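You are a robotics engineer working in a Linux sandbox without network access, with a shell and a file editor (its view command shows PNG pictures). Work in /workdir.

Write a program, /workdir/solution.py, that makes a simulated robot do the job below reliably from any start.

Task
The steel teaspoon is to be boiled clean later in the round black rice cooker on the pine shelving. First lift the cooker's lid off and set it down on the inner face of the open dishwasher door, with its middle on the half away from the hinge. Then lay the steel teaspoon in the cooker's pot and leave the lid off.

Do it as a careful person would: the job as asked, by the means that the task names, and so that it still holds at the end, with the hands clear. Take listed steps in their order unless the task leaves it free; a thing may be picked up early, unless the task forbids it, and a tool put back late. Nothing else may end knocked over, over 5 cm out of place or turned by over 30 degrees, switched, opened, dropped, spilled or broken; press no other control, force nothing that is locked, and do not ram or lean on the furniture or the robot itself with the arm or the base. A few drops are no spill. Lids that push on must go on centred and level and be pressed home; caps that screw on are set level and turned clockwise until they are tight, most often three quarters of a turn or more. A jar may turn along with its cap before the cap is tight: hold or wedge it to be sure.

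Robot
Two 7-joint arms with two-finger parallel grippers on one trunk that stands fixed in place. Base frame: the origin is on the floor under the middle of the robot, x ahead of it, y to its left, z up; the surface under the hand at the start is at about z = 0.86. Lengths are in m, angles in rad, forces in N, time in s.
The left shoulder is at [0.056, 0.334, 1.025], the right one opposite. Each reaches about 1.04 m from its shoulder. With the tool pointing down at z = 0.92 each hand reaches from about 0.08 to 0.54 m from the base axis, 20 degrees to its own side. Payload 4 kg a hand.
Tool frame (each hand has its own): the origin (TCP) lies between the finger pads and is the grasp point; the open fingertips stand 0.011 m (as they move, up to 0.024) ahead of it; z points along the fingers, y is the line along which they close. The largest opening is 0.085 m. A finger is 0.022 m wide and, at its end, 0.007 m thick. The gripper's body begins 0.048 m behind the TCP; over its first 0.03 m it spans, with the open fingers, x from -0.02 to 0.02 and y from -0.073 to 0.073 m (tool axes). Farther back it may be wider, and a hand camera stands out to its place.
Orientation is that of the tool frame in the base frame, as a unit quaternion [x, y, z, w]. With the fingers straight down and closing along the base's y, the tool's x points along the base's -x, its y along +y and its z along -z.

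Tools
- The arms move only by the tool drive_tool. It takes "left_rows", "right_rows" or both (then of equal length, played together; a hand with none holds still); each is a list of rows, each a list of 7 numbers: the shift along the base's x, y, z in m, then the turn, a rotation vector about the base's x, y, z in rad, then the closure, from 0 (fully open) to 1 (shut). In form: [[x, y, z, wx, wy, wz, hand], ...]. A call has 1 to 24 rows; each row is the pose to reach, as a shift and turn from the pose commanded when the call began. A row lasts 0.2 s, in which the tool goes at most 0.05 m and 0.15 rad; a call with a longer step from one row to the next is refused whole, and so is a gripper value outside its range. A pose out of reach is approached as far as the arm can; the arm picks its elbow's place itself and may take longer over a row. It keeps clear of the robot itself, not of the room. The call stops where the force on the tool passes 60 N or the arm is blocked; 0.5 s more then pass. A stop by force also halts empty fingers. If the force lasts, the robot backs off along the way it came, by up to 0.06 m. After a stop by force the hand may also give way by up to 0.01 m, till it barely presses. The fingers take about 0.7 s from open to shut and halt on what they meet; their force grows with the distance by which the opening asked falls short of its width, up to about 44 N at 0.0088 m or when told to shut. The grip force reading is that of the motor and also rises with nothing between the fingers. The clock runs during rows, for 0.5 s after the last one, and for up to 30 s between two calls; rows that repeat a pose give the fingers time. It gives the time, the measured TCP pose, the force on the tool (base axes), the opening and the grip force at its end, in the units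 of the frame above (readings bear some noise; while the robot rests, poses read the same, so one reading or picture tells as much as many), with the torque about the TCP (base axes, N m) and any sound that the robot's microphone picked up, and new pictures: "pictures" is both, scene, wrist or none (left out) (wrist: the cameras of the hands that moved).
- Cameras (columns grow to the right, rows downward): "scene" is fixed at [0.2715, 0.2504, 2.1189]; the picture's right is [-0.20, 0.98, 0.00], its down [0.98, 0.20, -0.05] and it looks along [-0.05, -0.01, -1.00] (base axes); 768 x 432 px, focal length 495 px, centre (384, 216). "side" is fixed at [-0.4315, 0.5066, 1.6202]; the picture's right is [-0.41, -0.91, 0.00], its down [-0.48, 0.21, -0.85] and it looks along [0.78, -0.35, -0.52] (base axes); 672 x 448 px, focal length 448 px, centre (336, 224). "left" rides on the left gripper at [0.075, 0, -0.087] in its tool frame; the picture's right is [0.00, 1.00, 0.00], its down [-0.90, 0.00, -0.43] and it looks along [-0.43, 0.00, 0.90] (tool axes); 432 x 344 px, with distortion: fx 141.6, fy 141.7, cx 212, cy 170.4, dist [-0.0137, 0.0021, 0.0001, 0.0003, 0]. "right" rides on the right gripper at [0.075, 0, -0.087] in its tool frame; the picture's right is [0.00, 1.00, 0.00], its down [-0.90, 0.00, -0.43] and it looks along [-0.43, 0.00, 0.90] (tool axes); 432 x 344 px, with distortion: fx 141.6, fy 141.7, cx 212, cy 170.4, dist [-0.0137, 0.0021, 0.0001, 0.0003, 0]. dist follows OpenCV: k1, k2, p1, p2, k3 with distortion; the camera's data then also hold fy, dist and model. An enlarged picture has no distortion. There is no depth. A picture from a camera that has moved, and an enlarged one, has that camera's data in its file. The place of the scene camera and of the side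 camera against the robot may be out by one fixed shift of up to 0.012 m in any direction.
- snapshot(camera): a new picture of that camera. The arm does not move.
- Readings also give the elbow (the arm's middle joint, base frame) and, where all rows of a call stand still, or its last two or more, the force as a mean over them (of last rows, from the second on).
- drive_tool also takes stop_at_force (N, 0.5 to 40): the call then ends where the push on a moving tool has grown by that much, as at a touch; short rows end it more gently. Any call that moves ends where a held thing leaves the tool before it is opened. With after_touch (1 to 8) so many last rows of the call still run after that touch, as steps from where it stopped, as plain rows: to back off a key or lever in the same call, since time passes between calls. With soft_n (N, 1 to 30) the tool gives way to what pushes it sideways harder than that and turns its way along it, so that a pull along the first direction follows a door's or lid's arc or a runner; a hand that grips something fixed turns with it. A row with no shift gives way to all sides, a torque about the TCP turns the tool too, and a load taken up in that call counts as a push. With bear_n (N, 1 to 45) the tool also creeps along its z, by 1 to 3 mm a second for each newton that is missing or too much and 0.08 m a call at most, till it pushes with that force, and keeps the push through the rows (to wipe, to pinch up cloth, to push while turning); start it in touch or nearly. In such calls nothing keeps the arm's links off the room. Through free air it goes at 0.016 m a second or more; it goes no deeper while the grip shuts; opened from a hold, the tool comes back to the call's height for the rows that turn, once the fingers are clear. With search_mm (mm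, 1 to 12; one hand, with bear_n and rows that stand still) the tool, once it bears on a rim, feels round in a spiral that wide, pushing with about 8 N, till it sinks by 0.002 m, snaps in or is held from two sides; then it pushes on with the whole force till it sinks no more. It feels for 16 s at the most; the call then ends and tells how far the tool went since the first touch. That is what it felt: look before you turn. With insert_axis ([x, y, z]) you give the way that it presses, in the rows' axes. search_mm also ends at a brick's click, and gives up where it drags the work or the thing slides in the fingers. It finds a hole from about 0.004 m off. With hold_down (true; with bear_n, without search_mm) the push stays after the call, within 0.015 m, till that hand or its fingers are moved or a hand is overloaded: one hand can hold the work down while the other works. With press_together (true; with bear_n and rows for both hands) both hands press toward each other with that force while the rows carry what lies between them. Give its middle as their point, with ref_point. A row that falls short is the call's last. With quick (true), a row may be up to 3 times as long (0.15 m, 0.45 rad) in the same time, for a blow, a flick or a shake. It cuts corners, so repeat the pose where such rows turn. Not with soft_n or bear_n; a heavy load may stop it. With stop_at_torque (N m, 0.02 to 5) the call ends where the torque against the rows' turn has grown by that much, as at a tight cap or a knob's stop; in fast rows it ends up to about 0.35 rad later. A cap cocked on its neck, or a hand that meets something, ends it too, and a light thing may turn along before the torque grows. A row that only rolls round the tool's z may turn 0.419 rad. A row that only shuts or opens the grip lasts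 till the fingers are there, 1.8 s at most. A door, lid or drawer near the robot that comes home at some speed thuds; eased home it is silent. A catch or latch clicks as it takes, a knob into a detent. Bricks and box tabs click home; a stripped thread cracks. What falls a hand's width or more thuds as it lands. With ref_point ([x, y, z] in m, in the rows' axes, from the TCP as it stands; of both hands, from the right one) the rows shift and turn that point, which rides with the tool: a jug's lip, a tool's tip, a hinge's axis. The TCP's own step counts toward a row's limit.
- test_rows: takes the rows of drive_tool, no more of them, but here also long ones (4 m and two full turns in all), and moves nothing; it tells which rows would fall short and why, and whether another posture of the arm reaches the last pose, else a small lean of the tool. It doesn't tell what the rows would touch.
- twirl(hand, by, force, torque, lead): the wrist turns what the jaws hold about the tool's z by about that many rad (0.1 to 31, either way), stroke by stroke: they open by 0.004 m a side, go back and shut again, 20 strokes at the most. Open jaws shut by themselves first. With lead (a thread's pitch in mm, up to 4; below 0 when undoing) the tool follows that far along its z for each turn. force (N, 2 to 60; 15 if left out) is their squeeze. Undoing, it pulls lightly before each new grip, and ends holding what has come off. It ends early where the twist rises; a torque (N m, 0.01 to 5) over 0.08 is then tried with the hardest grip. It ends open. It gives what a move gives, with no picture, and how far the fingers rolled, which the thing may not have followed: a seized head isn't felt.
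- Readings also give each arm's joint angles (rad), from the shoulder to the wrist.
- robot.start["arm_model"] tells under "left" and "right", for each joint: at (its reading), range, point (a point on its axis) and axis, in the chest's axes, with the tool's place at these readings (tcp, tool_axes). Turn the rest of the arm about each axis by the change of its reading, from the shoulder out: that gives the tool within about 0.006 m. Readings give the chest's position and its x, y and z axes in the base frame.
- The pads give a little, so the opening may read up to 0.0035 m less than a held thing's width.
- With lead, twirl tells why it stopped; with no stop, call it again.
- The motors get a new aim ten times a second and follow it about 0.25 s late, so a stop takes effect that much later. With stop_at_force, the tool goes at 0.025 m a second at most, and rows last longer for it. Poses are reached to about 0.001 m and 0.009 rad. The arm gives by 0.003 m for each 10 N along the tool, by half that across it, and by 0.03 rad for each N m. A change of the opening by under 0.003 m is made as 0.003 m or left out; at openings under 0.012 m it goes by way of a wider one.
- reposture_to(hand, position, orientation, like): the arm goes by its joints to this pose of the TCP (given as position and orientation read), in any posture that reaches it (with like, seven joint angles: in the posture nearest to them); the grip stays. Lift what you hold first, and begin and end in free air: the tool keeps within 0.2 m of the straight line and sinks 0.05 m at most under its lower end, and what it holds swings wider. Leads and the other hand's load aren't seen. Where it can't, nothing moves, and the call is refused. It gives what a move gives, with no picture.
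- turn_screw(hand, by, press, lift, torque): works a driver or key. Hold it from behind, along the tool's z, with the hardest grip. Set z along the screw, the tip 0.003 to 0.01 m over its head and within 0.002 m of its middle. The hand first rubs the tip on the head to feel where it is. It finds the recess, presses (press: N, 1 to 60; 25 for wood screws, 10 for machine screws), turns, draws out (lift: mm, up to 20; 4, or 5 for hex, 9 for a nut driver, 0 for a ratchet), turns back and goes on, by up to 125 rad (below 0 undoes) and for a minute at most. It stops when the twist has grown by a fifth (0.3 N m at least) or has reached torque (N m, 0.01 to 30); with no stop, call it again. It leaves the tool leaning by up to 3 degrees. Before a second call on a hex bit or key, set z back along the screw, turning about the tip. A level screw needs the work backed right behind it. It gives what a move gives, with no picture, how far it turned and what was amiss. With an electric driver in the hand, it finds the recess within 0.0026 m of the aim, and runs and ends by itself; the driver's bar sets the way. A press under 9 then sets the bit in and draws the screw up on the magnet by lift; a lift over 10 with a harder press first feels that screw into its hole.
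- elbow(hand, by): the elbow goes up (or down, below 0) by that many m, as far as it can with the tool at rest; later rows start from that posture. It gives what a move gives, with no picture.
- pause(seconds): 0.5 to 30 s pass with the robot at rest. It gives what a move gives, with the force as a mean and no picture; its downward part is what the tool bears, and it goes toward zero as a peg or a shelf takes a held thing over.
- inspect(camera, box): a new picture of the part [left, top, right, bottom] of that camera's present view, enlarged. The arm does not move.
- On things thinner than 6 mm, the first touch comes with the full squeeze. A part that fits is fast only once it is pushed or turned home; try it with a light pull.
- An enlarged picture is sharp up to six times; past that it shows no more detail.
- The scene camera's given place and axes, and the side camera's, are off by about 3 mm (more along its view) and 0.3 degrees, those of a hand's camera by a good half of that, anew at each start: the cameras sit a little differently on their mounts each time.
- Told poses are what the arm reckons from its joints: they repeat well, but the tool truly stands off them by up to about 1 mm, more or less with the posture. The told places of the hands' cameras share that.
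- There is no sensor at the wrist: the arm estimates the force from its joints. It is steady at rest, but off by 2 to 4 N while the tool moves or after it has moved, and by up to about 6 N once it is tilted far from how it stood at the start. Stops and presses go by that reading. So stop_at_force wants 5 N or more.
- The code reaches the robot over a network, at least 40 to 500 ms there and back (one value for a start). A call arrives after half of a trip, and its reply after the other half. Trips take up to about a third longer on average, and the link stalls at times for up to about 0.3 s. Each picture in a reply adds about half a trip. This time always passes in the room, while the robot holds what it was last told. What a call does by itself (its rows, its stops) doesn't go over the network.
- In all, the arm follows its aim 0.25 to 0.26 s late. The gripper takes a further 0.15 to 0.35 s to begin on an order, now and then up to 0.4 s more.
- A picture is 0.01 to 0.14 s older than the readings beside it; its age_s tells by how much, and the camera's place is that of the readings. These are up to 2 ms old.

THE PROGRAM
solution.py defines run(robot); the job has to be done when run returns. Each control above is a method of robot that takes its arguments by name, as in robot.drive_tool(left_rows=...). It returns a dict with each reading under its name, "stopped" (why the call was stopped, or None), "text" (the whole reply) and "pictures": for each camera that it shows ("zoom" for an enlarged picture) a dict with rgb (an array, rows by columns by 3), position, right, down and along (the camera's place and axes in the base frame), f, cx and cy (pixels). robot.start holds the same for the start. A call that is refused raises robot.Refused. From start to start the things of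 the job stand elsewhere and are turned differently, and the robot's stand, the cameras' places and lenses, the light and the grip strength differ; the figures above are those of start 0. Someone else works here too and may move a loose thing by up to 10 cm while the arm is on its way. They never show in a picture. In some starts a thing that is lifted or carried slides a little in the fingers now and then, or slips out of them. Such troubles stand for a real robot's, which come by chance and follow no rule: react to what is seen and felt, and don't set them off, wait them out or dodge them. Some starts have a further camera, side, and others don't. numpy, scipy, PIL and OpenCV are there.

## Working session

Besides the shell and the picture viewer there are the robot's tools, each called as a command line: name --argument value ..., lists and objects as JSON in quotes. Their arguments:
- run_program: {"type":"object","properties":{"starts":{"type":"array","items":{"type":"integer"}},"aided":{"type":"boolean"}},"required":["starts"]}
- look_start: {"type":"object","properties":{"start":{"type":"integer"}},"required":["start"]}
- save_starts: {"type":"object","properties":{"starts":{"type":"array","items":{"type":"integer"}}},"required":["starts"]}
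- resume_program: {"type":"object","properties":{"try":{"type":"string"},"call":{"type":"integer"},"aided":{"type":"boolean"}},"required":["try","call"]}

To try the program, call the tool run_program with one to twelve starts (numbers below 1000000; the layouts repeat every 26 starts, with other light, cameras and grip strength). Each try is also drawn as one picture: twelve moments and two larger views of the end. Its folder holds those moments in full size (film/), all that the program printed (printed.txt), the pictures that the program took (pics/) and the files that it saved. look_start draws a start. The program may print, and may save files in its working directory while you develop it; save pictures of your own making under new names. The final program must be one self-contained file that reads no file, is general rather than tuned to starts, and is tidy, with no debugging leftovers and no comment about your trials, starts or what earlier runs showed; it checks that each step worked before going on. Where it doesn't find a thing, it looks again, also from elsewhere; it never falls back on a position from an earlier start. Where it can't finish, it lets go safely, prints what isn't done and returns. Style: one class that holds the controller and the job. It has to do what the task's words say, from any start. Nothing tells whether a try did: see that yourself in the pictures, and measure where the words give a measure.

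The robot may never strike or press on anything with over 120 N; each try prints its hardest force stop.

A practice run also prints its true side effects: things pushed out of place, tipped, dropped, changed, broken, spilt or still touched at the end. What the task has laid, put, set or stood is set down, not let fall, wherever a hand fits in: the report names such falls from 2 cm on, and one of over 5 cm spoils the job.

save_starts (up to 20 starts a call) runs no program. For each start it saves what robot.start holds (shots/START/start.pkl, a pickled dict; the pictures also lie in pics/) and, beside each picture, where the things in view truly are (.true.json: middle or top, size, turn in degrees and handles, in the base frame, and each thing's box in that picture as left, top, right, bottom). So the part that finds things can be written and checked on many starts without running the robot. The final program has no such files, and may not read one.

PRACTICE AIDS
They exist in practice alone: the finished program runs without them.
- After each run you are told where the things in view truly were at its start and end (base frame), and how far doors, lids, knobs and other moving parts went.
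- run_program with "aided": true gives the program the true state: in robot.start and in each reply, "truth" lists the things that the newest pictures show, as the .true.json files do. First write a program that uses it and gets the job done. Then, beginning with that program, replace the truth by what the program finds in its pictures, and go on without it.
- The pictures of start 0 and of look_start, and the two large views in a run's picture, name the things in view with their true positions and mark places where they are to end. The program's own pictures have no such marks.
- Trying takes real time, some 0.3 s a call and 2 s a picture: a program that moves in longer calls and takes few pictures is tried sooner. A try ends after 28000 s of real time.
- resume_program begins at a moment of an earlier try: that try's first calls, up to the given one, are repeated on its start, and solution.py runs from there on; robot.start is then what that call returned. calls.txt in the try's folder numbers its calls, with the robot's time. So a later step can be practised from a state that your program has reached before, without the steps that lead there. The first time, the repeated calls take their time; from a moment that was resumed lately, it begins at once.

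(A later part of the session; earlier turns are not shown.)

```bash
cd /workdir && ls && cat main.py
```

```text
W.pkl
base_dev.py
data.py
devtail.py
fit2.py
fit3.py
geo.py
hand.py
kin.py
lg.sh
main.py
main_v1.py
mont.py
per.py
pics
runs
shots
showrun.py
solution.py
start0
summ.py
sv.py
t1.py
t10.py
t2.py
t3.py
t4.py
t5.py
t6.py
t7.py
t8.py
t9.py
v
"""Set the rice cooker's lid on the open dishwasher door, then lay the teaspoon in the pot.

The left arm does the job and finds things by matching their outlines in its hand camera.
A tool pose is [x, y, z, lean_x, lean_y, heading]: the fingers point down with the camera
toward the heading, and are then leant by the rotation vector (lean_x, lean_y, 0).
A thing's place has the same six numbers.
"""
import itertools

import cv2
import numpy as np
from scipy.ndimage import map_coordinates, maximum_filter
from scipy.optimize import minimize
from scipy.spatial.transform import Rotation

# The kitchen's fittings, measured from the floor under the middle of the open door:
# x runs toward the hinge and the shelving, y toward the window.
SHELF_Z, DOOR_Z, SILL_Z = 0.860, 1.007, 1.078
FITTINGS = np.array([
    [[0.160, -0.250, 1.396], [0.700, 0.610, 2.000]],     # upper board with its jars
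    [[0.164, -0.250, 0.000], [0.700, 0.610, SHELF_Z]],   # the cooker's board
    [[0.160, 0.557, 0.000], [0.240, 0.610, 2.000]],      # upright of the shelving
    [[0.190, -0.170, 0.860], [0.650, 0.171, 1.355]],     # dishwasher
    [[-0.192, -0.168, 0.950], [0.200, 0.168, 1.016]],    # its door
    [[0.122, 0.655, 0.000], [0.700, 1.200, 2.000]],      # wall beside the window
    [[-1.000, 0.625, 0.000], [0.144, 1.200, SILL_Z]],    # sill
    [[-1.000, 0.809, 1.095], [0.122, 1.200, 2.000]],     # window
    [[0.057, 0.792, 1.245], [0.079, 0.810, 1.335]],      # its hinge
    [[-0.410, 0.600, 1.078], [-0.125, 0.800, 1.400]],    # potted plant
])
DOOR_RANGE = [[0.05, -0.35], [0.70, 0.30]]               # where the door is sought (base frame)
SHELF_AREA = [[0.18, 0.19], [0.58, 0.58]]
DOOR_AREA = [[-0.18, -0.16], [0.18, 0.16]]
SILL_AREA = [[-0.16, 0.635], [0.12, 0.82]]
LID_SPOT = [-0.052, 0.008]                               # on the far half, clear of the latch

# The things of the job. Heights on the lid count from its foot.
SEAT_Z, KNOB_HEIGHT, KNOB_WIDTH, LID_RADIUS = 0.978, 0.055, 0.043, 0.101
POT_DEPTHS, POT_RADII = [0.915, 0.935, 0.985], [0.055, 0.072, 0.083]
SPOON_AXIS = np.array([[-0.069, 0, 0.002], [-0.03, 0, 0.005], [0.01, 0, 0.011],
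                       [0.047, 0, 0.001], [0.069, 0, 0.009]])

# The hand: how far the nearly shut fingertips stand ahead of the TCP, and the openings used.
TIP, FULL_GAP, LID_GAP, SPOON_GAP = 0.024, 0.085, 0.070, 0.018
ATTEMPTS = 6


class LidAndSpoon:
    def __init__(self, robot):
        self.robot = robot
        self.reading = robot.start
        self.arm = robot.start["arm_model"]["left"]
        self.lens = robot.start["pictures"]["left"]
        self.gap = FULL_GAP
        self.heading = 0.0
        self.room = None
        self.pot = None
        self.camera_shift = np.zeros(3)
        self.undone = ["the lid is not on the dishwasher door", "the teaspoon is not in the pot"]

    # ---------------------------------------------------------------- geometry

    @staticmethod
    def turn_of(place):
        return (Rotation.from_rotvec([place[3], place[4], 0])
                * Rotation.from_rotvec([0, 0, place[5]])).as_matrix()

    @staticmethod
    def place_of(position, turn, near):
        """The six numbers for a position and turn, with the heading within half a turn of near."""
        axis = np.cross([0, 0, 1], turn[:, 2])
        lean = axis / max(np.linalg.norm(axis), 1e-9) * np.arccos(np.clip(turn[2, 2], -1, 1))
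        flat = Rotation.from_rotvec(-lean).apply(turn[:, 0])
        heading = near + np.angle((flat[0] + 1j * flat[1]) * np.exp(-1j * near))
        return np.r_[position, lean[:2], heading]

    @staticmethod
    def attitude(heading, pitch, roll=0):
        """A turn from degrees; a pitch above 0 swings the fingertips toward the heading."""
        return Rotation.from_euler("ZYX", [heading, -pitch, roll], degrees=True).as_matrix()

    def placed(self, place, points):
        return np.asarray(points) @ self.turn_of(place).T + place[:3]

    def tool_axes(self, pose):
        return self.turn_of(pose) * [1, -1, -1]

    def pose_at(self, position, heading, pitch, roll=0):
        return self.place_of(position, self.attitude(heading, pitch, roll), np.radians(heading))

    def room_pose(self, x, y, z, heading, pitch):
        return self.pose_at(self.placed(self.room, [x, y, z]), heading + np.degrees(self.room[5]), pitch)

    def in_room(self, points):
        return (points - self.room[:3]) @ self.turn_of(self.room)

    def backed(self, pose, back=0.0, up=0.0):
        """The pose drawn back along the fingers and raised."""
        return pose + np.r_[self.turn_of(pose)[:, 2] * back + [0, 0, up], 0, 0, 0]

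    def bearing(self, position):
        """The direction from the shoulder to a position, in degrees."""
        shoulder = self.arm["point"][0]
        return np.degrees(np.arctan2(position[1] - shoulder[1], position[0] - shoulder[0]))

    @property
    def pose(self):
        axes = Rotation.from_quat(self.reading["left_orientation"]).as_matrix()
        return self.place_of(self.reading["left_position"], axes * [1, -1, -1], self.heading)

    # ---------------------------------------------------------------- outlines

    @staticmethod
    def line(corners, count):
        """Evenly spaced points along a polyline."""
        corners = np.asarray(corners, float)
        run = np.r_[0, np.cumsum(np.linalg.norm(np.diff(corners, axis=0), axis=1))]
        return np.array([np.interp(np.linspace(0, run[-1], count), run, c) for c in corners.T]).T

    def ring(self, radius, z, middle=(0, 0), half=None, count=61):
        """A circle or, with half sizes, a rectangle with corners of that radius."""
        inset = np.zeros(2) if half is None else np.array(half) - radius
        angles = (np.arange(97) + 0.5) * np.pi / 48
        spokes = np.c_[np.cos(angles), np.sin(angles)]
        return self.line(np.c_[middle + inset * np.sign(spokes) + radius * spokes, np.full(97, z)], count)

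    def door_outline(self):
        rings = [self.ring(0.036, 1.008, (0.000, 0.004), (0.191, 0.166), 121),    # edge
                 self.ring(0.022, 1.015, (0.006, 0.000), (0.160, 0.140), 121),    # seal, outside
                 self.ring(0.013, 1.010, (0.004, 0.003), (0.146, 0.120), 121),    # seal, inside
                 self.ring(0.049, 1.006, (0.047, -0.033), (0.061, 0.061))]        # light panel
        return [ring - np.outer(ring[:, 0], [0, 0, 0.0175]) for ring in rings]

    def lid_outline(self):
        return [self.ring(0.1013, 0.010, count=91), self.ring(0.0216, KNOB_HEIGHT, count=41)]

    def pot_outline(self):
        return [self.ring(0.1015, 0.9845, count=91), self.ring(0.0865, 0.9835, count=91)]

    def spoon_outline(self):
        angles = np.linspace(-2.9, 2.9, 25)
        bowl = np.c_[0.0467 + 0.0225 * np.cos(angles),
                     0.0143 * np.sin(angles) * (1 - 0.06 * np.cos(angles)), np.full(25, 0.009)]
        side = np.array([[0.022, 0.0020, 0.0115], [0.005, 0.0024, 0.011], [-0.015, 0.0030, 0.008],
                         [-0.040, 0.0039, 0.004], [-0.065, 0.0043, 0.002], [-0.069, 0.0015, 0.002]])
        return [bowl, self.line(np.vstack([side, side[::-1] * [1, -1, 1]]), 48)]

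    def pad_outline(self):
        """The edges of the fully open finger pads, in the tool's axes."""
        inner, outer, tip, root = FULL_GAP / 2, FULL_GAP / 2 + 0.0065, 0.0105, -0.0265
        corners = np.array([[-0.011, inner, -0.01], [-0.011, inner, tip], [0.011, inner, tip],
                            [0.011, outer, tip], [0.011, outer, root], [0.011, inner, root],
                            [0.011, inner, tip]])
        return [self.line(corners * [1, side, 1], 70) for side in (1, -1)]

    # ---------------------------------------------------------------- seeing

    @staticmethod
    def project(view, points):
        """Column and row of base-frame points in a picture."""
        rays = points - view["position"]
        depth = np.maximum(rays @ view["along"], 0.01)
        x, y = rays @ view["right"] / depth, rays @ view["down"] / depth
        k1, k2, p1, p2, k3 = view.get("dist", np.zeros(5))
        r2 = x * x + y * y
        gain = 1 + r2 * (k1 + r2 * (k2 + r2 * k3))
        u = x * gain + 2 * p1 * x * y + p2 * (r2 + 2 * x * x)
        v = y * gain + 2 * p2 * x * y + p1 * (r2 + 2 * y * y)
        return view["cx"] - 0.5 + view["f"] * u, view["cy"] - 0.5 + view.get("fy", view["f"]) * v

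    @staticmethod
    def edges(rgb):
        """Edges as complex numbers: crispness as size, twice the gradient's direction as angle."""
        tone = cv2.GaussianBlur(np.log(rgb.astype(np.float32) + 20), (0, 0), 1.0)
        doubled = ((cv2.Sobel(tone, -1, 1, 0) + 1j * cv2.Sobel(tone, -1, 0, 1)) ** 2).mean(2) / 64
        slope = np.sqrt(np.abs(doubled)).astype(np.float32)
        across = 2 * np.exp(0.5j * np.angle(doubled))
        rows, columns = np.indices(slope.shape)
        flanks = sum(map_coordinates(slope, [rows + k * across.imag, columns + k * across.real],
                                     order=1, mode="nearest") for k in (1, -1)) / 2
        level = 0.15 * slope + 0.4 * maximum_filter(slope, 9) + 0.7 * np.median(slope) + 0.001
        return doubled / (slope ** 2 + 1e-12) * np.clip((slope - flanks) / level, 0, 1.2)

    def view_from(self, picture):
        axes = self.tool_axes(self.pose)
        return dict(picture, position=picture["position"] + axes @ self.camera_shift,
                    edges=self.edges(picture["rgb"]), tcp=self.pose[:3], axes=axes)

    def look(self, middle=None, radius=None):
        """A picture from the hand camera, enlarged around a level disc if one is given."""
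        if middle is None:
            return self.view_from(self.robot.snapshot(camera="left")["pictures"]["left"])
        first = self.robot.start
        carry = Rotation.from_quat(first["left_orientation"]).as_matrix() @ self.tool_axes(self.pose).T
        disc = (self.ring(radius, 0) + middle - self.pose[:3]) @ carry.T + first["left_position"]
        pixels = np.array(self.project(self.lens, disc))
        size = np.array(self.lens["rgb"].shape[1::-1])
        low = np.clip(pixels.min(1), 0, size - 60)
        high = np.clip(pixels.max(1), low + 60, size)
        reply = self.robot.inspect(camera="left", box=[int(v) for v in (*low, *high)])
        return self.view_from(reply["pictures"]["zoom"])

    def agreement(self, view, curve):
        """How well a curve runs along the picture's edges, from about 0 to 1."""
        u, v = self.project(view, curve)
        seen = map_coordinates(view["edges"], [(v[1:] + v[:-1]) / 2, (u[1:] + u[:-1]) / 2], order=1)
        return -(seen * np.exp(-2j * np.arctan2(np.diff(v), np.diff(u)))).real.mean()

    def match(self, views, outline, place):
        """The geometric mean of the agreements, so that every part of an outline has to show."""
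        turn = self.turn_of(place)
        parts = [np.mean([self.agreement(view, curve @ turn.T + place[:3]) for view in views])
                 for curve in outline]
        return np.prod(np.maximum(parts, 0.01)) ** (1 / len(parts))

    @staticmethod
    def climb(score, start, steps):
        """The nearest maximum of a score, varying the entries whose step is not zero."""
        basis = np.diag(steps)[np.flatnonzero(steps)]
        simplex = np.vstack([np.zeros(len(basis)), np.eye(len(basis))])
        best = minimize(lambda x: -score(start + x @ basis), simplex[0], method="Nelder-Mead",
                        options=dict(initial_simplex=simplex, xatol=0.03, fatol=0.001))
        return -best.fun, start + best.x @ basis

    def candidates(self, view, outline, z, corners, headings, cell):
        """The likeliest level places of an outline at height z, within the corners' bounds."""
        low, high = np.min(corners, 0)[:2], np.max(corners, 0)[:2]
        nx, ny = ((high - low) / cell).astype(int) + 1
        pad = int(np.linalg.norm(np.vstack(outline)[:, :2], axis=1).max() / cell) + 2
        x, y = np.meshgrid(low[0] + cell * np.arange(-pad, nx + pad), low[1] + cell * np.arange(-pad, ny + pad))
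        scores = np.ones((len(headings), ny, nx), np.float32)
        for curve in outline:
            u, v = self.project(view, np.dstack([x, y, np.full_like(x, z + curve[:, 2].mean())]))
            plan = self.edges(cv2.remap(view["rgb"], np.float32(u), np.float32(v), cv2.INTER_LINEAR))
            real, imag = (cv2.GaussianBlur(np.float32(part), (0, 0), 0.8) for part in (plan.real, plan.imag))
            for score, heading in zip(scores, headings):
                points = (curve[:, 0] + 1j * curve[:, 1]) * np.exp(1j * heading) / cell + pad * (1 + 1j)
                total = np.zeros((ny, nx), np.float32)
                for point, angle in zip((points[1:] + points[:-1]) / 2, 2 * np.angle(np.diff(points))):
                    i, j = round(point.imag), round(point.real)
                    total -= cv2.addWeighted(real[i:i + ny, j:j + nx], np.cos(angle),
                                             imag[i:i + ny, j:j + nx], np.sin(angle), 0)
                score *= np.maximum(total / len(points), 0.01)
        best = scores.max(0)
        rows, columns = np.nonzero(best == maximum_filter(best, 5))
        order = np.argsort(-best[rows, columns])[:300]
        return [np.array([low[0] + cell * j, low[1] + cell * i, z, 0, 0, headings[scores[:, i, j].argmax()]])
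                for i, j in zip(rows[order], columns[order])]

    def locate(self, view, outline, z, corners, headings=(0.0,), cell=0.0015):
        """The match and place of an outline that lies level at height z."""
        steps = [cell, cell, 0, 0, 0, 0.015 * (len(headings) > 1)]
        fits = [self.climb(lambda place: self.match([view], outline, place), start, steps)
                for start in self.candidates(view, outline, z, corners, headings, cell)]
        return max(fits, key=lambda fit: fit[0])

    def calibrate_camera(self, views):
        """Find how the camera sits on its mount from where it shows the finger pads."""
        pads = self.pad_outline()

        def score(shift):
            return np.mean([self.agreement(view, (pad - shift) @ view["axes"].T + view["tcp"])
                            for view in views for pad in pads])

        grid = np.array(list(itertools.product(np.arange(-3, 4) * 0.0015, repeat=3)))
        starts = sorted(grid, key=score)[-4:]
        fit, shift = max((self.climb(score, start, [0.0007] * 3) for start in starts), key=lambda f: f[0])
        if fit > 0.25:
            self.camera_shift = self.camera_shift + shift
            for view in views:
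                view["position"] = view["position"] + view["axes"] @ shift
        return fit

    # ---------------------------------------------------------------- arm and clearance
< truncated lines 310-385 >
...pose, gap), self.clearance(elbow[None], 0.07),
                        self.clearance(self.line([shoulder, elbow, wrist], 24), 0.048))
        return least

    def best_path(self, options, gap):
        """Of (cost, poses) options, the cheapest in reach, where a lack of room adds to the cost."""
        def squeeze(clearance):
            return (max(0.0, 0.022 - clearance) / 0.007) ** 2 if clearance > 0.005 else np.inf

        rough = [cost + squeeze(self.hand_clearance(poses[-1], gap)) for cost, poses in options]
        best_cost, best = np.inf, None
        for index in np.argsort(rough)[:250]:
            if rough[index] >= best_cost - 0.2:
                break
            cost, poses = options[index]
            cost += squeeze(self.path_clearance(poses, gap))
            if cost < best_cost:
                best_cost, best = cost, poses
        return best

    # ---------------------------------------------------------------- moving

    def drive(self, rows, **options):
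        """Play rows with the present opening; False if the call was stopped."""
        rows = [[*map(float, row), float(1 - self.gap / FULL_GAP)] for row in rows]
        self.reading = self.robot.drive_tool(left_rows=rows, **options)
        return not self.reading["stopped"]

    def travel(self, *poses, step=0.035, **options):
        """Go through the poses; False if the tool was stopped on the way."""
        path = self.steps_through(self.pose, poses, step)
        for first in range(0, len(path), 24):
            here, part = self.pose, path[first:first + 24]
            back = self.turn_of(here).T
            self.heading = (here[5] + part[-1][5]) / 2
            rows = [np.r_[pose[:3] - here[:3], Rotation.from_matrix(self.turn_of(pose) @ back).as_rotvec()]
                    for pose in part]
            if not self.drive(rows, **options):
                return False
        return True

    def go(self, *poses, gap=None):
        """Move the empty hand through free air."""
        self.gap = self.gap if gap is None else gap
        if not self.travel(*poses):
            raise RuntimeError("the arm was stopped on its way: " + self.reading["stopped"])

    def touch_down(self, pose):
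        """Creep toward a pose; True if something was met on the way."""
        return not self.travel(pose, step=0.003, stop_at_force=6)

    def set_gap(self, gap):
        self.gap = gap
        self.drive(np.zeros((2, 6)))
        return self.reading["left_finger_gap"]

    def go_home(self):
        """Bring the arm to its upright posture in front of the shoulder, camera ahead."""
        pose = self.pose_at([0.28, 0.33, 1.24], 0, 30)
        self.reading = self.robot.reposture_to(
            hand="left", position=pose[:3].tolist(), like=[0, -0.5, 0, 1.7, 0, 1.4, 0],
            orientation=Rotation.from_matrix(self.tool_axes(pose)).as_quat().tolist())
        self.heading = 0.0

    def lobby(self):
        """A pose in the free space between the door, the shelving and the sill."""
        return self.room_pose(0.07, 0.38, 1.15, 0, 35)

    # ---------------------------------------------------------------- the kitchen

    def find_door(self):
        """Place the fittings by the open door: roughly from afar, then from beside it."""
        outline, headings = self.door_outline(), np.radians(np.arange(-20, 21))
        views = [self.view_from(self.lens)]
        self.go_home()
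        for retry in (self.pose_at([0.28, 0.24, 1.24], -25, 28), self.pose_at([0.26, 0.15, 1.24], -50, 25), None):
            views.append(self.look())
            fit, self.room = self.locate(views[-1], outline, 0, DOOR_RANGE, headings, 0.003)
            if fit > 0.25:
                break
            if retry is None:
                self.room = None
                raise RuntimeError("the open dishwasher door was not found")
            self.go(retry)
        self.go(self.room_pose(0.0, 0.21, 1.2, -45, 28))
        views.append(self.look())
        self.calibrate_camera(views)
        fit, room = self.locate(views[-1], outline, 0, [self.room - 0.02, self.room + 0.02], headings, 0.002)
        if fit > 0.25:
            self.room = room
        self.go(self.lobby())

    def find_disc(self, outline, z, area, stations):
        """The place of a level round rim in an area, looked for from one station after another."""
        corners = self.placed(self.room, [[x, y, z + outline[0][0, 2]] for x, y in itertools.product(*zip(*area))])
        for station in stations:
            self.go(station, gap=FULL_GAP)
            fit, place = self.locate(self.look(corners.mean(0), 0.23), outline, z, corners)
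            if fit > 0.25:
                return place
        return None

    def shelf_stations(self):
        return [self.room_pose(x, y, z, 0, 42) for x, y, z in
                ((0.15, 0.38, 1.15), (0.22, 0.32, 1.10), (0.27, 0.43, 1.09))]

    def door_stations(self):
        return [self.room_pose(x, y, 1.19, heading, 28) for x, y, heading in ((-0.03, 0.15, -55), (0.02, 0.1, -70))]

    # ---------------------------------------------------------------- the lid

    def knob_of(self, lid):
        return self.placed(lid, [0, 0, KNOB_HEIGHT])

    def lid_from_close(self, lid):
        """The lid's place as seen from over it, or None if its rim and knob don't show."""
        rim, knob = self.lid_outline()
        view = self.look(lid[:3] + [0, 0, 0.02], 0.115)
        rim_fit, lid = self.locate(view, [rim], lid[2], [lid - 0.04, lid + 0.04], cell=0.001)
        knob_fit, lid = self.locate(view, [knob], lid[2], [lid - 0.008, lid + 0.008], cell=0.0006)
        return lid if rim_fit > 0.2 and knob_fit > 0.25 else None

    def holds_lid(self):
        return abs(self.reading["left_finger_gap"] - KNOB_WIDTH) < 0.008

    def grip_lid(self, lid):
        """Take the lid by its knob, with the hand leaning back to fit under the upper board."""
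        knob, options = self.knob_of(lid), []
        for pitch, swing in itertools.product((34, 38, 42, 46, 50), (0, -12, 12)):
            grip = self.pose_at(knob, self.bearing(knob) + swing, pitch)
            options.append((((pitch - 38) / 12) ** 2 + (swing / 15) ** 2, [self.backed(grip, 0.075), grip]))
        path = self.best_path(options, LID_GAP)
        if path is None:
            raise RuntimeError("the hand has no room to reach the lid's knob")
        hover, grip = path
        self.go(hover, gap=LID_GAP)
        lid = self.lid_from_close(lid)
        if lid is None or np.linalg.norm(self.knob_of(lid) - knob) > 0.02:
            return False
        grip[:3] = self.knob_of(lid) - 0.005 * np.array([np.cos(grip[5]), np.sin(grip[5]), 0])
        self.go(self.backed(grip, 0.04))
        self.touch_down(grip)
        if np.linalg.norm(self.pose[:3] - grip[:3]) < 0.008:
            self.set_gap(0)
            if self.holds_lid():
                return True
        self.let_go(LID_GAP)
        return False

    def let_go(self, gap):
        self.set_gap(gap)
        self.go(self.backed(self.pose, 0.06, 0.01))

    def carry_lid(self):
        """Lift the lid, take it round the dishwasher's corner and lower it till the door bears it."""
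        start = self.pose
        x, y, z = self.in_room(start[:3])
        way = [(x, y, z + 0.025)]
        if y > DOOR_AREA[1][1]:
            way += [(x - 0.02, np.clip(y, 0.32, 0.42), 1.08), (0.14, 0.33, 1.11), (0.06, 0.22, 1.11)]
        way += [(*LID_SPOT, 1.1), (*LID_SPOT, DOOR_Z + KNOB_HEIGHT - 0.02)]
        pitch = np.degrees(np.linalg.norm(start[3:5]))
        poses = [self.pose_at(point, self.bearing(point), pitch) for point in self.placed(self.room, way[1:])]
        lifted = self.travel(self.backed(start, up=0.025), step=0.008) and self.holds_lid()
        if lifted and self.travel(*poses[:-1], step=0.025) and self.holds_lid():
            self.touch_down(poses[-1])
        self.let_go(LID_GAP)

    def lid_is_placed(self, lid):
        x, y, _ = self.in_room(lid[:3])
        return -0.11 < x < -0.035 and abs(y) < 0.07

    def move_lid(self):
        rim = self.lid_outline()[0]
        places = [(SEAT_Z, SHELF_AREA, self.shelf_stations()), (DOOR_Z + 0.002, DOOR_AREA, self.door_stations())]
        for _ in range(ATTEMPTS):
            over_door = self.in_room(self.pose[:3])[1] < 0.2
            lid = self.find_disc([rim], *places[int(over_door)])
            if lid is None:
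                self.go(self.lobby())
            elif self.lid_is_placed(lid):
                self.go(self.lobby())
                return
            elif self.grip_lid(lid):
                self.carry_lid()
        raise RuntimeError("the lid could not be brought to the door")

    # ---------------------------------------------------------------- the teaspoon

    def find_pot(self):
        outline = self.pot_outline()
        pot = self.find_disc(outline, 0, SHELF_AREA, self.shelf_stations())
        if pot is None:
            raise RuntimeError("the open cooker was not found")
        self.go(self.backed(self.pose_at(pot[:3] + [0, 0, 1.03], self.bearing(pot), 42), 0.075))
        view = self.look(pot[:3] + [0, 0, 0.98], 0.11)
        fit, self.pot = self.locate(view, outline, 0, [pot - 0.03, pot + 0.03], cell=0.001)
        return view

    def find_spoon(self):
        corners = self.placed(self.room, [[x, y, SILL_Z] for x, y in itertools.product(*zip(*SILL_AREA))])
        for x, y, heading in ((-0.01, 0.59, 65), (-0.02, 0.61, 95), (-0.04, 0.64, 30)):
            self.go(self.room_pose(x, y, 1.2, heading, 25), gap=FULL_GAP)
            fit, spoon = self.locate(self.look(corners.mean(0), 0.16), self.spoon_outline(), SILL_Z, corners,
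                                     np.radians(np.arange(0, 360, 2.5)), 0.0011)
            if fit > 0.26:
                return spoon
        return None

    def spoon_from_close(self, spoon):
        view = self.look(spoon[:3], 0.08)
        fit, spoon = self.locate(view, self.spoon_outline(), spoon[2], [spoon - 0.015, spoon + 0.015],
                                 spoon[5] + np.radians(np.arange(-12, 12.1, 1)), 0.0006)
        return spoon if fit > 0.22 else None

    def spoon_grip(self, spoon, flip, pitch, roll):
        """The pose that pinches the spoon's middle with the fingertips just over the surface."""
        turn = self.attitude(np.degrees(spoon[5]) + flip, pitch, roll)
        rise = 0.011 * abs(turn[2, 0]) + (SPOON_GAP / 2 + 0.007) * abs(turn[2, 1])
        return self.place_of(self.placed(spoon, [0.008, 0, rise]) + TIP * turn[:, 2], turn, np.radians(self.bearing(spoon)))

    def sill_stage(self, pose):
        return np.r_[self.placed(self.room, [-0.01, 0.58, 1.18]), pose[3:5] / 2, pose[5]]

    def grip_spoon(self, spoon):
        """Pinch the handle; gives the spoon's place in the hand, or None."""
        options = []
        for flip, pitch, roll in itertools.product((180, 0), range(-24, 25, 4), range(-20, 21, 4)):
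            grip = self.spoon_grip(spoon, flip, pitch, roll)
            cost = (roll / 8) ** 2 + ((pitch - 2) / 10) ** 2
            options.append((cost, [self.sill_stage(grip), self.backed(grip, 0.03, 0.02), grip]))
        path = self.best_path(options, SPOON_GAP)
        if path is None:
            raise RuntimeError("the hand has no room to reach the teaspoon")
        stage, hover, grip = path
        self.go(stage, hover, gap=SPOON_GAP + 0.02)
        for back in (0.018, None):
            seen = self.spoon_from_close(spoon)
            if seen is None:
                break
            grip, spoon = grip + seen - spoon, seen
            if back:
                self.go(self.backed(grip, up=back), gap=SPOON_GAP)
                self.touch_down(self.backed(grip, up=-0.005))
            elif self.set_gap(0) > 0.0008:
                back = self.turn_of(self.pose).T
                return self.place_of(back @ (spoon - self.pose)[:3], back @ self.turn_of(spoon), 0)
        self.set_gap(SPOON_GAP)
        self.go(self.backed(self.pose, up=0.04), stage)
        return None

    def holds_spoon(self):
        return 0.0008 < self.reading["left_finger_gap"] < 0.015

    def laying_path(self, held):
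        """The way into the pot that ends with the spoon across its middle, the bowl end lower."""
        options, bearing = [], self.bearing(self.pot)
        across = np.array([np.sin(np.radians(bearing)), -np.cos(np.radians(bearing))])
        for swing, dip, roll in itertools.product(range(-150, 151, 30), range(-24, 25, 6), (0, -12, 12)):
            lying = self.attitude(bearing + swing + np.degrees(held[5]), -dip, roll)
            turn = lying @ self.turn_of(held).T
            lay = self.place_of(self.pot[:3] + [0, 0, 0.925] - turn @ held[:3], turn, np.radians(bearing))
            cost = (dip / 9) ** 2 + (roll / 12) ** 2 + (swing / 150) ** 2
            outside = np.r_[self.lobby()[:3], 0.6 * across, lay[5]]
            over = np.r_[self.pot[:3] + [0, 0, 1.065], 0.72 * across, lay[5]]
            mouth = self.backed(lay, up=0.045)
            options.append((cost, [outside, over, mouth, lay]))
        return self.best_path(options, 0.01)

    def carry_spoon(self, held):
        start = self.pose
        if not (self.travel(self.backed(start, up=0.03), step=0.008) and self.holds_spoon()):
            self.go(self.backed(start, up=0.05), self.sill_stage(start))
            return False
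        self.look(self.pose[:3], 0.07)
        if not (self.travel(self.sill_stage(start), step=0.025) and self.holds_spoon()):
            return False
        path = self.laying_path(held)
        if path is None:
            raise RuntimeError("the hand has no room to reach into the pot")
        outside, over, mouth, lay = path
        if self.travel(outside, over, step=0.025) and self.holds_spoon():
            self.look(self.pose[:3], 0.07)
            if self.travel(mouth, step=0.005, stop_at_force=7):
                self.touch_down(self.backed(lay, up=-0.015))
            self.look(self.pose[:3], 0.07)
            self.set_gap(0.022)
            self.go(mouth, over)
        self.go(outside, self.lobby())
        return True

    def move_spoon(self):
        self.find_pot()
        self.go(self.lobby())
        for _ in range(ATTEMPTS):
            spoon = self.find_spoon()
            if spoon is None:
                raise RuntimeError("the teaspoon was not found")
            held = self.grip_spoon(spoon)
            if held is not None and self.carry_spoon(held):
                self.find_pot()
                self.go(self.lobby())
                return

    def run(self):
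        try:
            self.find_door()
            for step in (self.move_lid, self.move_spoon):
                step()
                self.undone.pop(0)
            print("Done: the lid is on the dishwasher door and the teaspoon is in the pot.")
        except (RuntimeError, self.robot.Refused) as trouble:
            print(f"Not done: {' and '.join(self.undone)}, because {trouble}.")


def run(robot):
    LidAndSpoon(robot).run()
```

```bash
cd /workdir && cat devtail.py && cat t10.py && cat data.py && cat lg.sh && cat hand.py && cat sv.py
```

```text
import pickle, sys
np.set_printoptions(precision=3, suppress=True, linewidth=200)
class Dev(LidAndSpoon):
    def __init__(s, robot):
        s.f = open('log.txt', 'w', buffering=1); s.views = []; s.T = {}; s.n = 0
        outer = s
        class Proxy:
            def __getattr__(p, name):
                a = getattr(robot, name)
                if name in ('start', 'Refused'): return a
                def call(**kw):
                    r = a(**kw); outer.n += 1; outer.note(name, r); return r
                return call
        s.note('start', robot.start)
        super().__init__(Proxy())
    def log(s, *a): print(*a, file=s.f)
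    def who(s):
        f = sys._getframe(2); out = []
        while f:
            n = f.f_code.co_name
            if n == 'run': break
            if n not in ('call', 'drive', 'travel', 'note', 'view_from') and n not in out: out.append(n)
            f = f.f_back
        return '<'.join(out[:2])
    def note(s, name, r):
        t = r.get('truth') or []
        new = {x['name']: x for x in (t['things'] if isinstance(t, dict) else t)}
        s.T = {**s.T, **new}
        if 'left_position' in r and name not in ('snapshot', 'inspect'):
            s.log(s.n, s.who(), r['t'], np.array(r['left_position']), 'F', r['left_wrist_force'], 'gap', r['left_finger_gap'], 'q', np.round(r['left_joint angles'], 1), (r['stopped'] or '').replace('(left hand): the force on the tool changed by as much as was asked','TOUCH').split('; the commanded')[0], *[l for l in r['text'].split('\n') if not l.startswith(('left', 'right', 'chest', 't:', 'stopped'))])
        for k in ('rice cooker lid', 'teaspoon', 'rice cooker'):
            if k in new:
                v = (new[k]['centre'], new[k]['yaw'], new[k]['tilt'], new[k]['foot_top_z'])
                if getattr(s, k, None) != v: setattr(s, k, v); s.log('      TRUE', k, *v, *s.inhand(r, new[k]))
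    def inhand(s, r, t):
        if 'left_position' not in r or np.linalg.norm(np.subtract(t['centre'], r['left_position'])) > 0.07: return []
        R = Rotation.from_quat(r['left_orientation']).as_matrix()
        return ['HAND'] + [((np.array(p) - r['left_position']) @ R * 1000).round().astype(int) for p in [t['centre']] + t.get('handles', [])[:1]]
    def view_from(s, *a, **k):
        v = super().view_from(*a, **k); v['id'] = len(s.views); v['truth'] = s.T; v['who'] = s.who(); v['gap'] = s.reading['left_finger_gap']; s.views.append(v); return v
    def locate(s, view, *a, **k):
        r = super().locate(view, *a, **k); s.log('    see', view['id'], s.who(), round(r[0], 2), r[1][:3], np.degrees(r[1][3:]).round(1)); return r
    def best_path(s, options, gap):
        r = super().best_path(options, gap)
        s.log('    plan', None if r is None else (r[-1][:3], np.degrees(r[-1][3:]).round(0), 'clear', round(float(s.path_clearance(r, gap)), 3))); return r
    def calibrate_camera(s, v):
        r = super().calibrate_camera(v); s.log('    cal', r, s.camera_shift * 1000); return r
def run(robot):
    j = Dev(robot)
    try: j.run()
    finally: pickle.dump(dict(room=j.room, pot=j.pot, views=[{k: x for k, x in v.items() if k != 'edges'} for v in j.views]), open('views.pkl', 'wb'))
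from data import *
from scipy.ndimage import map_coordinates
from multiprocessing import Pool
import sys
MODE=sys.argv[1]
def ol(g=0.0):
    a=np.linspace(-2.7,2.7,29)
    bowl=np.c_[(0.0225+g)*np.cos(a),(0.0141+g)*np.sin(a)*(1-0.13*np.cos(a)),np.full(29,0.009)]
    side=np.array([[0.021,0.002,0.0116],[0.006,0.002,0.0116],[-0.019,0.003,0.0073],[-0.044,0.004,0.0031],[-0.066,0.0041,0.0026]])+[-0.0475,g,0]
    side=J.line(np.vstack([side,[-0.117-g,0,0.0026]]),25)
    if '4' in MODE: return [bowl[:15],bowl[14:],side,side*[1,-1,1]]
    if '3' in MODE: return [bowl,side,side*[1,-1,1]]
    return [bowl,np.vstack([side,side[-2::-1]*[1,-1,1]])]
O=ol();IN=[np.vstack(p) for p in zip(ol(),ol(-0.0012))];OUT=[np.vstack(p) for p in zip(ol(0.0035),ol(0.005),ol(0.007))]
def slope(rgb):
    tone=cv2.GaussianBlur(np.log(rgb.astype(np.float32)+20),(0,0),1.0)
    d=np.abs(tone-cv2.GaussianBlur(tone,(0,0),1.5)).mean(2)
    return np.log(cv2.GaussianBlur(d,(0,0),1.0)+0.0005) if 'L' in MODE else d
def stand(v,p):
    R=J.turn_of(p)
    def b(c):
        m=map_coordinates(v['slope'],J.project(v,c@R.T+p[:3])[::-1],order=1,mode='nearest').mean()
        return np.exp(m) if 'L' in MODE else m
    return np.prod([1/(1+b(o)/(b(i)+1e-9)) for i,o in zip(IN,OUT)])**(2/len(IN))
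def work(v):
    v['slope']=slope(v['rgb']);mid=np.array([0.0475,0,0])
    T=v['truth']['teaspoon'];c=np.array(T['centre']);tp=np.r_[c[:2],0,0,0,np.radians(T['yaw'])];tp[:3]=J.placed(tp,mid);H=np.radians(np.arange(0,360,2.5))
    if 'find_spoon' in v['who']:
        k='S';z=1.078;corners=J.placed(v['room'],[[x,y,z] for x in (-0.18,0.11) for y in (0.6,0.8)]);cell=0.0011
    elif 'close' in v['who']:
        k='C';z=1.078;corners=[tp-0.02,tp+0.02];cell=0.0006;H=tp[5]+np.radians(np.arange(-12,12.1,1))
        if np.linalg.norm(v['tcp'][:2]-c[:2])>0.035 or v['gap']<0.03: return None
    else:
        k='P';z=0.915;m=np.r_[v['truth']['cooker']['top']];corners=[m-0.065,m+0.065];cell=0.0009
    there=abs(c[2]-z-0.007)<0.008
    R=[];sc=lambda p:J.match([v],O,p)*stand(v,p)
    for s in sorted(J.candidates(v,O,z,corners,H,cell),key=sc)[-6:]:
        s=max((s+[0,0,0,0,0,a] for a in np.radians(np.arange(-8,8.1,1))),key=sc)
        f,p=J.climb(sc,s,[cell,cell,0,0,0,0.015])
        G=[[-0.04,0,0],[-0.075,0,0]];e=((J.placed(p,G)-J.placed(tp,G))@J.turn_of(tp))*1000
        R.append((there and abs(e[0,0])<25 and abs(e[:,1]).max()<12,f,stand(v,p),e[0,0],e[0,1],e[1,1],np.linalg.norm((p-tp)[:2])))
    g=[r for r in R if r[0]];b=[r for r in R if r[-1]>0.03 or not there]
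    return (v['run'][:3]+v['run'][9:],v['id'],k,there,max(g,key=lambda r:r[1])[1:6] if g else None,max(b,key=lambda r:r[1])[1:3] if b else (0,0),max(R,key=lambda r:r[1])[0])
if __name__=='__main__':
    V=[v for v in views('0[01][089]_*','find_spoon,find_pot,spoon_from_close') if 'find_disc' not in v['who']]
    cv2.setNumThreads(0)
    with Pool(2) as P: A=[a for a in P.map(work,V) if a]
    print('MODE',MODE)
    for k in 'SCP':
        B=[a for a in A if a[2]==k]
        G=[a for a in B if a[4]];E=np.array([a[4][2:] for a in G])
        print(k,'wrong',[a[:2] for a in B if a[3] and not a[6]],'err',E.std(0).round(1),abs(E).max(0).round(1))
        print(' true',*['%s:%d %.2f/%.2f'%(a[0],a[1],*a[4][:2]) for a in sorted(G,key=lambda a:a[4][0])[:6]],sep='  ')
        print(' false',*['%s:%d %.2f/%.2f'%(a[0],a[1],*a[5]) for a in sorted(B,key=lambda a:-a[5][0])[:6]],sep='  ')
from geo import *
import glob,types,time,main,itertools
from scipy.spatial.transform import Rotation
np.set_printoptions(precision=4,suppress=True,linewidth=190)
def job(s=0): return main.LidAndSpoon(types.SimpleNamespace(start=load(s%26)))
J=job()
def views(pattern,who):
    out=[]
    for f in sorted(glob.glob(f'runs/{pattern}/views.pkl')):
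        D=pickle.load(open(f,'rb'))
        if 'views' not in D: continue
        for v in D['views']:
            if any(w in v['who'] for w in who.split(',')):
                out.append(dict(v,edges=J.edges(v['rgb']),run=f.split('/')[1],room=D['room'],start=int(f.split('start')[1].split('/')[0])))
    return out
def draw(v,curves,col=(255,0,0),im=None,k=2):
    if im is None: im=cv2.resize((255*(v['rgb']/255)**0.7).astype(np.uint8),None,fx=k,fy=k,interpolation=cv2.INTER_CUBIC)
    for c in curves:
        u,w=J.project(v,c)
        for a,b in zip(u,w): cv2.circle(im,(int(round((a+.5)*k-.5)),int(round((b+.5)*k-.5))),1 if k>1 else 0,col,-1)
    return im
#!/bin/bash
# lg.sh from-pattern run...
p=$1; shift
for r in "$@"; do echo == $r; sed -n "/$p/,\$p" runs/$r/log.txt | sed 's/q \[[^]]*\]//; s/<[a-z_]*//; s/array//g; s/  */ /g' | grep -v '^[0-9]* go [^a-z]*F[^a-z]*gap[^a-z]*$' | cut -c1-200; done
import glob,sys,re
for f in sorted(glob.glob(f'runs/{sys.argv[1]}*/log.txt')):
    L=open(f).read().split('\n');out=[];gap=''
    for a in L:
        if ' gap ' in a: gap=a.split(' gap ')[1].split()[0];who=a.split()[1]
        if 'left the tool' in a: out.append('LEFT@'+re.search(r'\[([^]]*)\]',a)[0]+a.split('stopped in ')[1][:6])
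        if 'heard' in a: out.append(a[a.index('heard'):])
        if 'TRUE '+sys.argv[2] in a and 'HAND' in a and float(gap)<(0.012 if 'tea' in sys.argv[2] else 0.05):
            o=re.sub(r'\[ ','[',re.sub(' +',' ',a.split('HAND ')[1]))+f'g{float(gap)*1000:.1f}'
            if not out or o!=out[-1]: out.append(o)
    print(f.split('/')[1][4:],*out,sep=' | ')
# python3 sv.py RUN:ids RUN:ids ...   (RUN = 008_start24) -> v/a.png
from geo import *
import sys
ims=[]
for a in sys.argv[1:]:
    r,ids=a.split(':')
    D=pickle.load(open(f'runs/{r}/views.pkl','rb'))
    for v in D['views']:
        if any((k.isdigit() and int(k)==v['id']) or (not k.isdigit() and k in v['who']) for k in ids.split(',')):
            i=(255*(v['rgb']/255)**0.7).astype(np.uint8).copy()
            cv2.putText(i,f"{r[9:]}:{v['id']}",(5,20),0,0.6,(255,0,0),2);ims.append(i)
mont(ims,min(4,len(ims)),'v/a.png')
```

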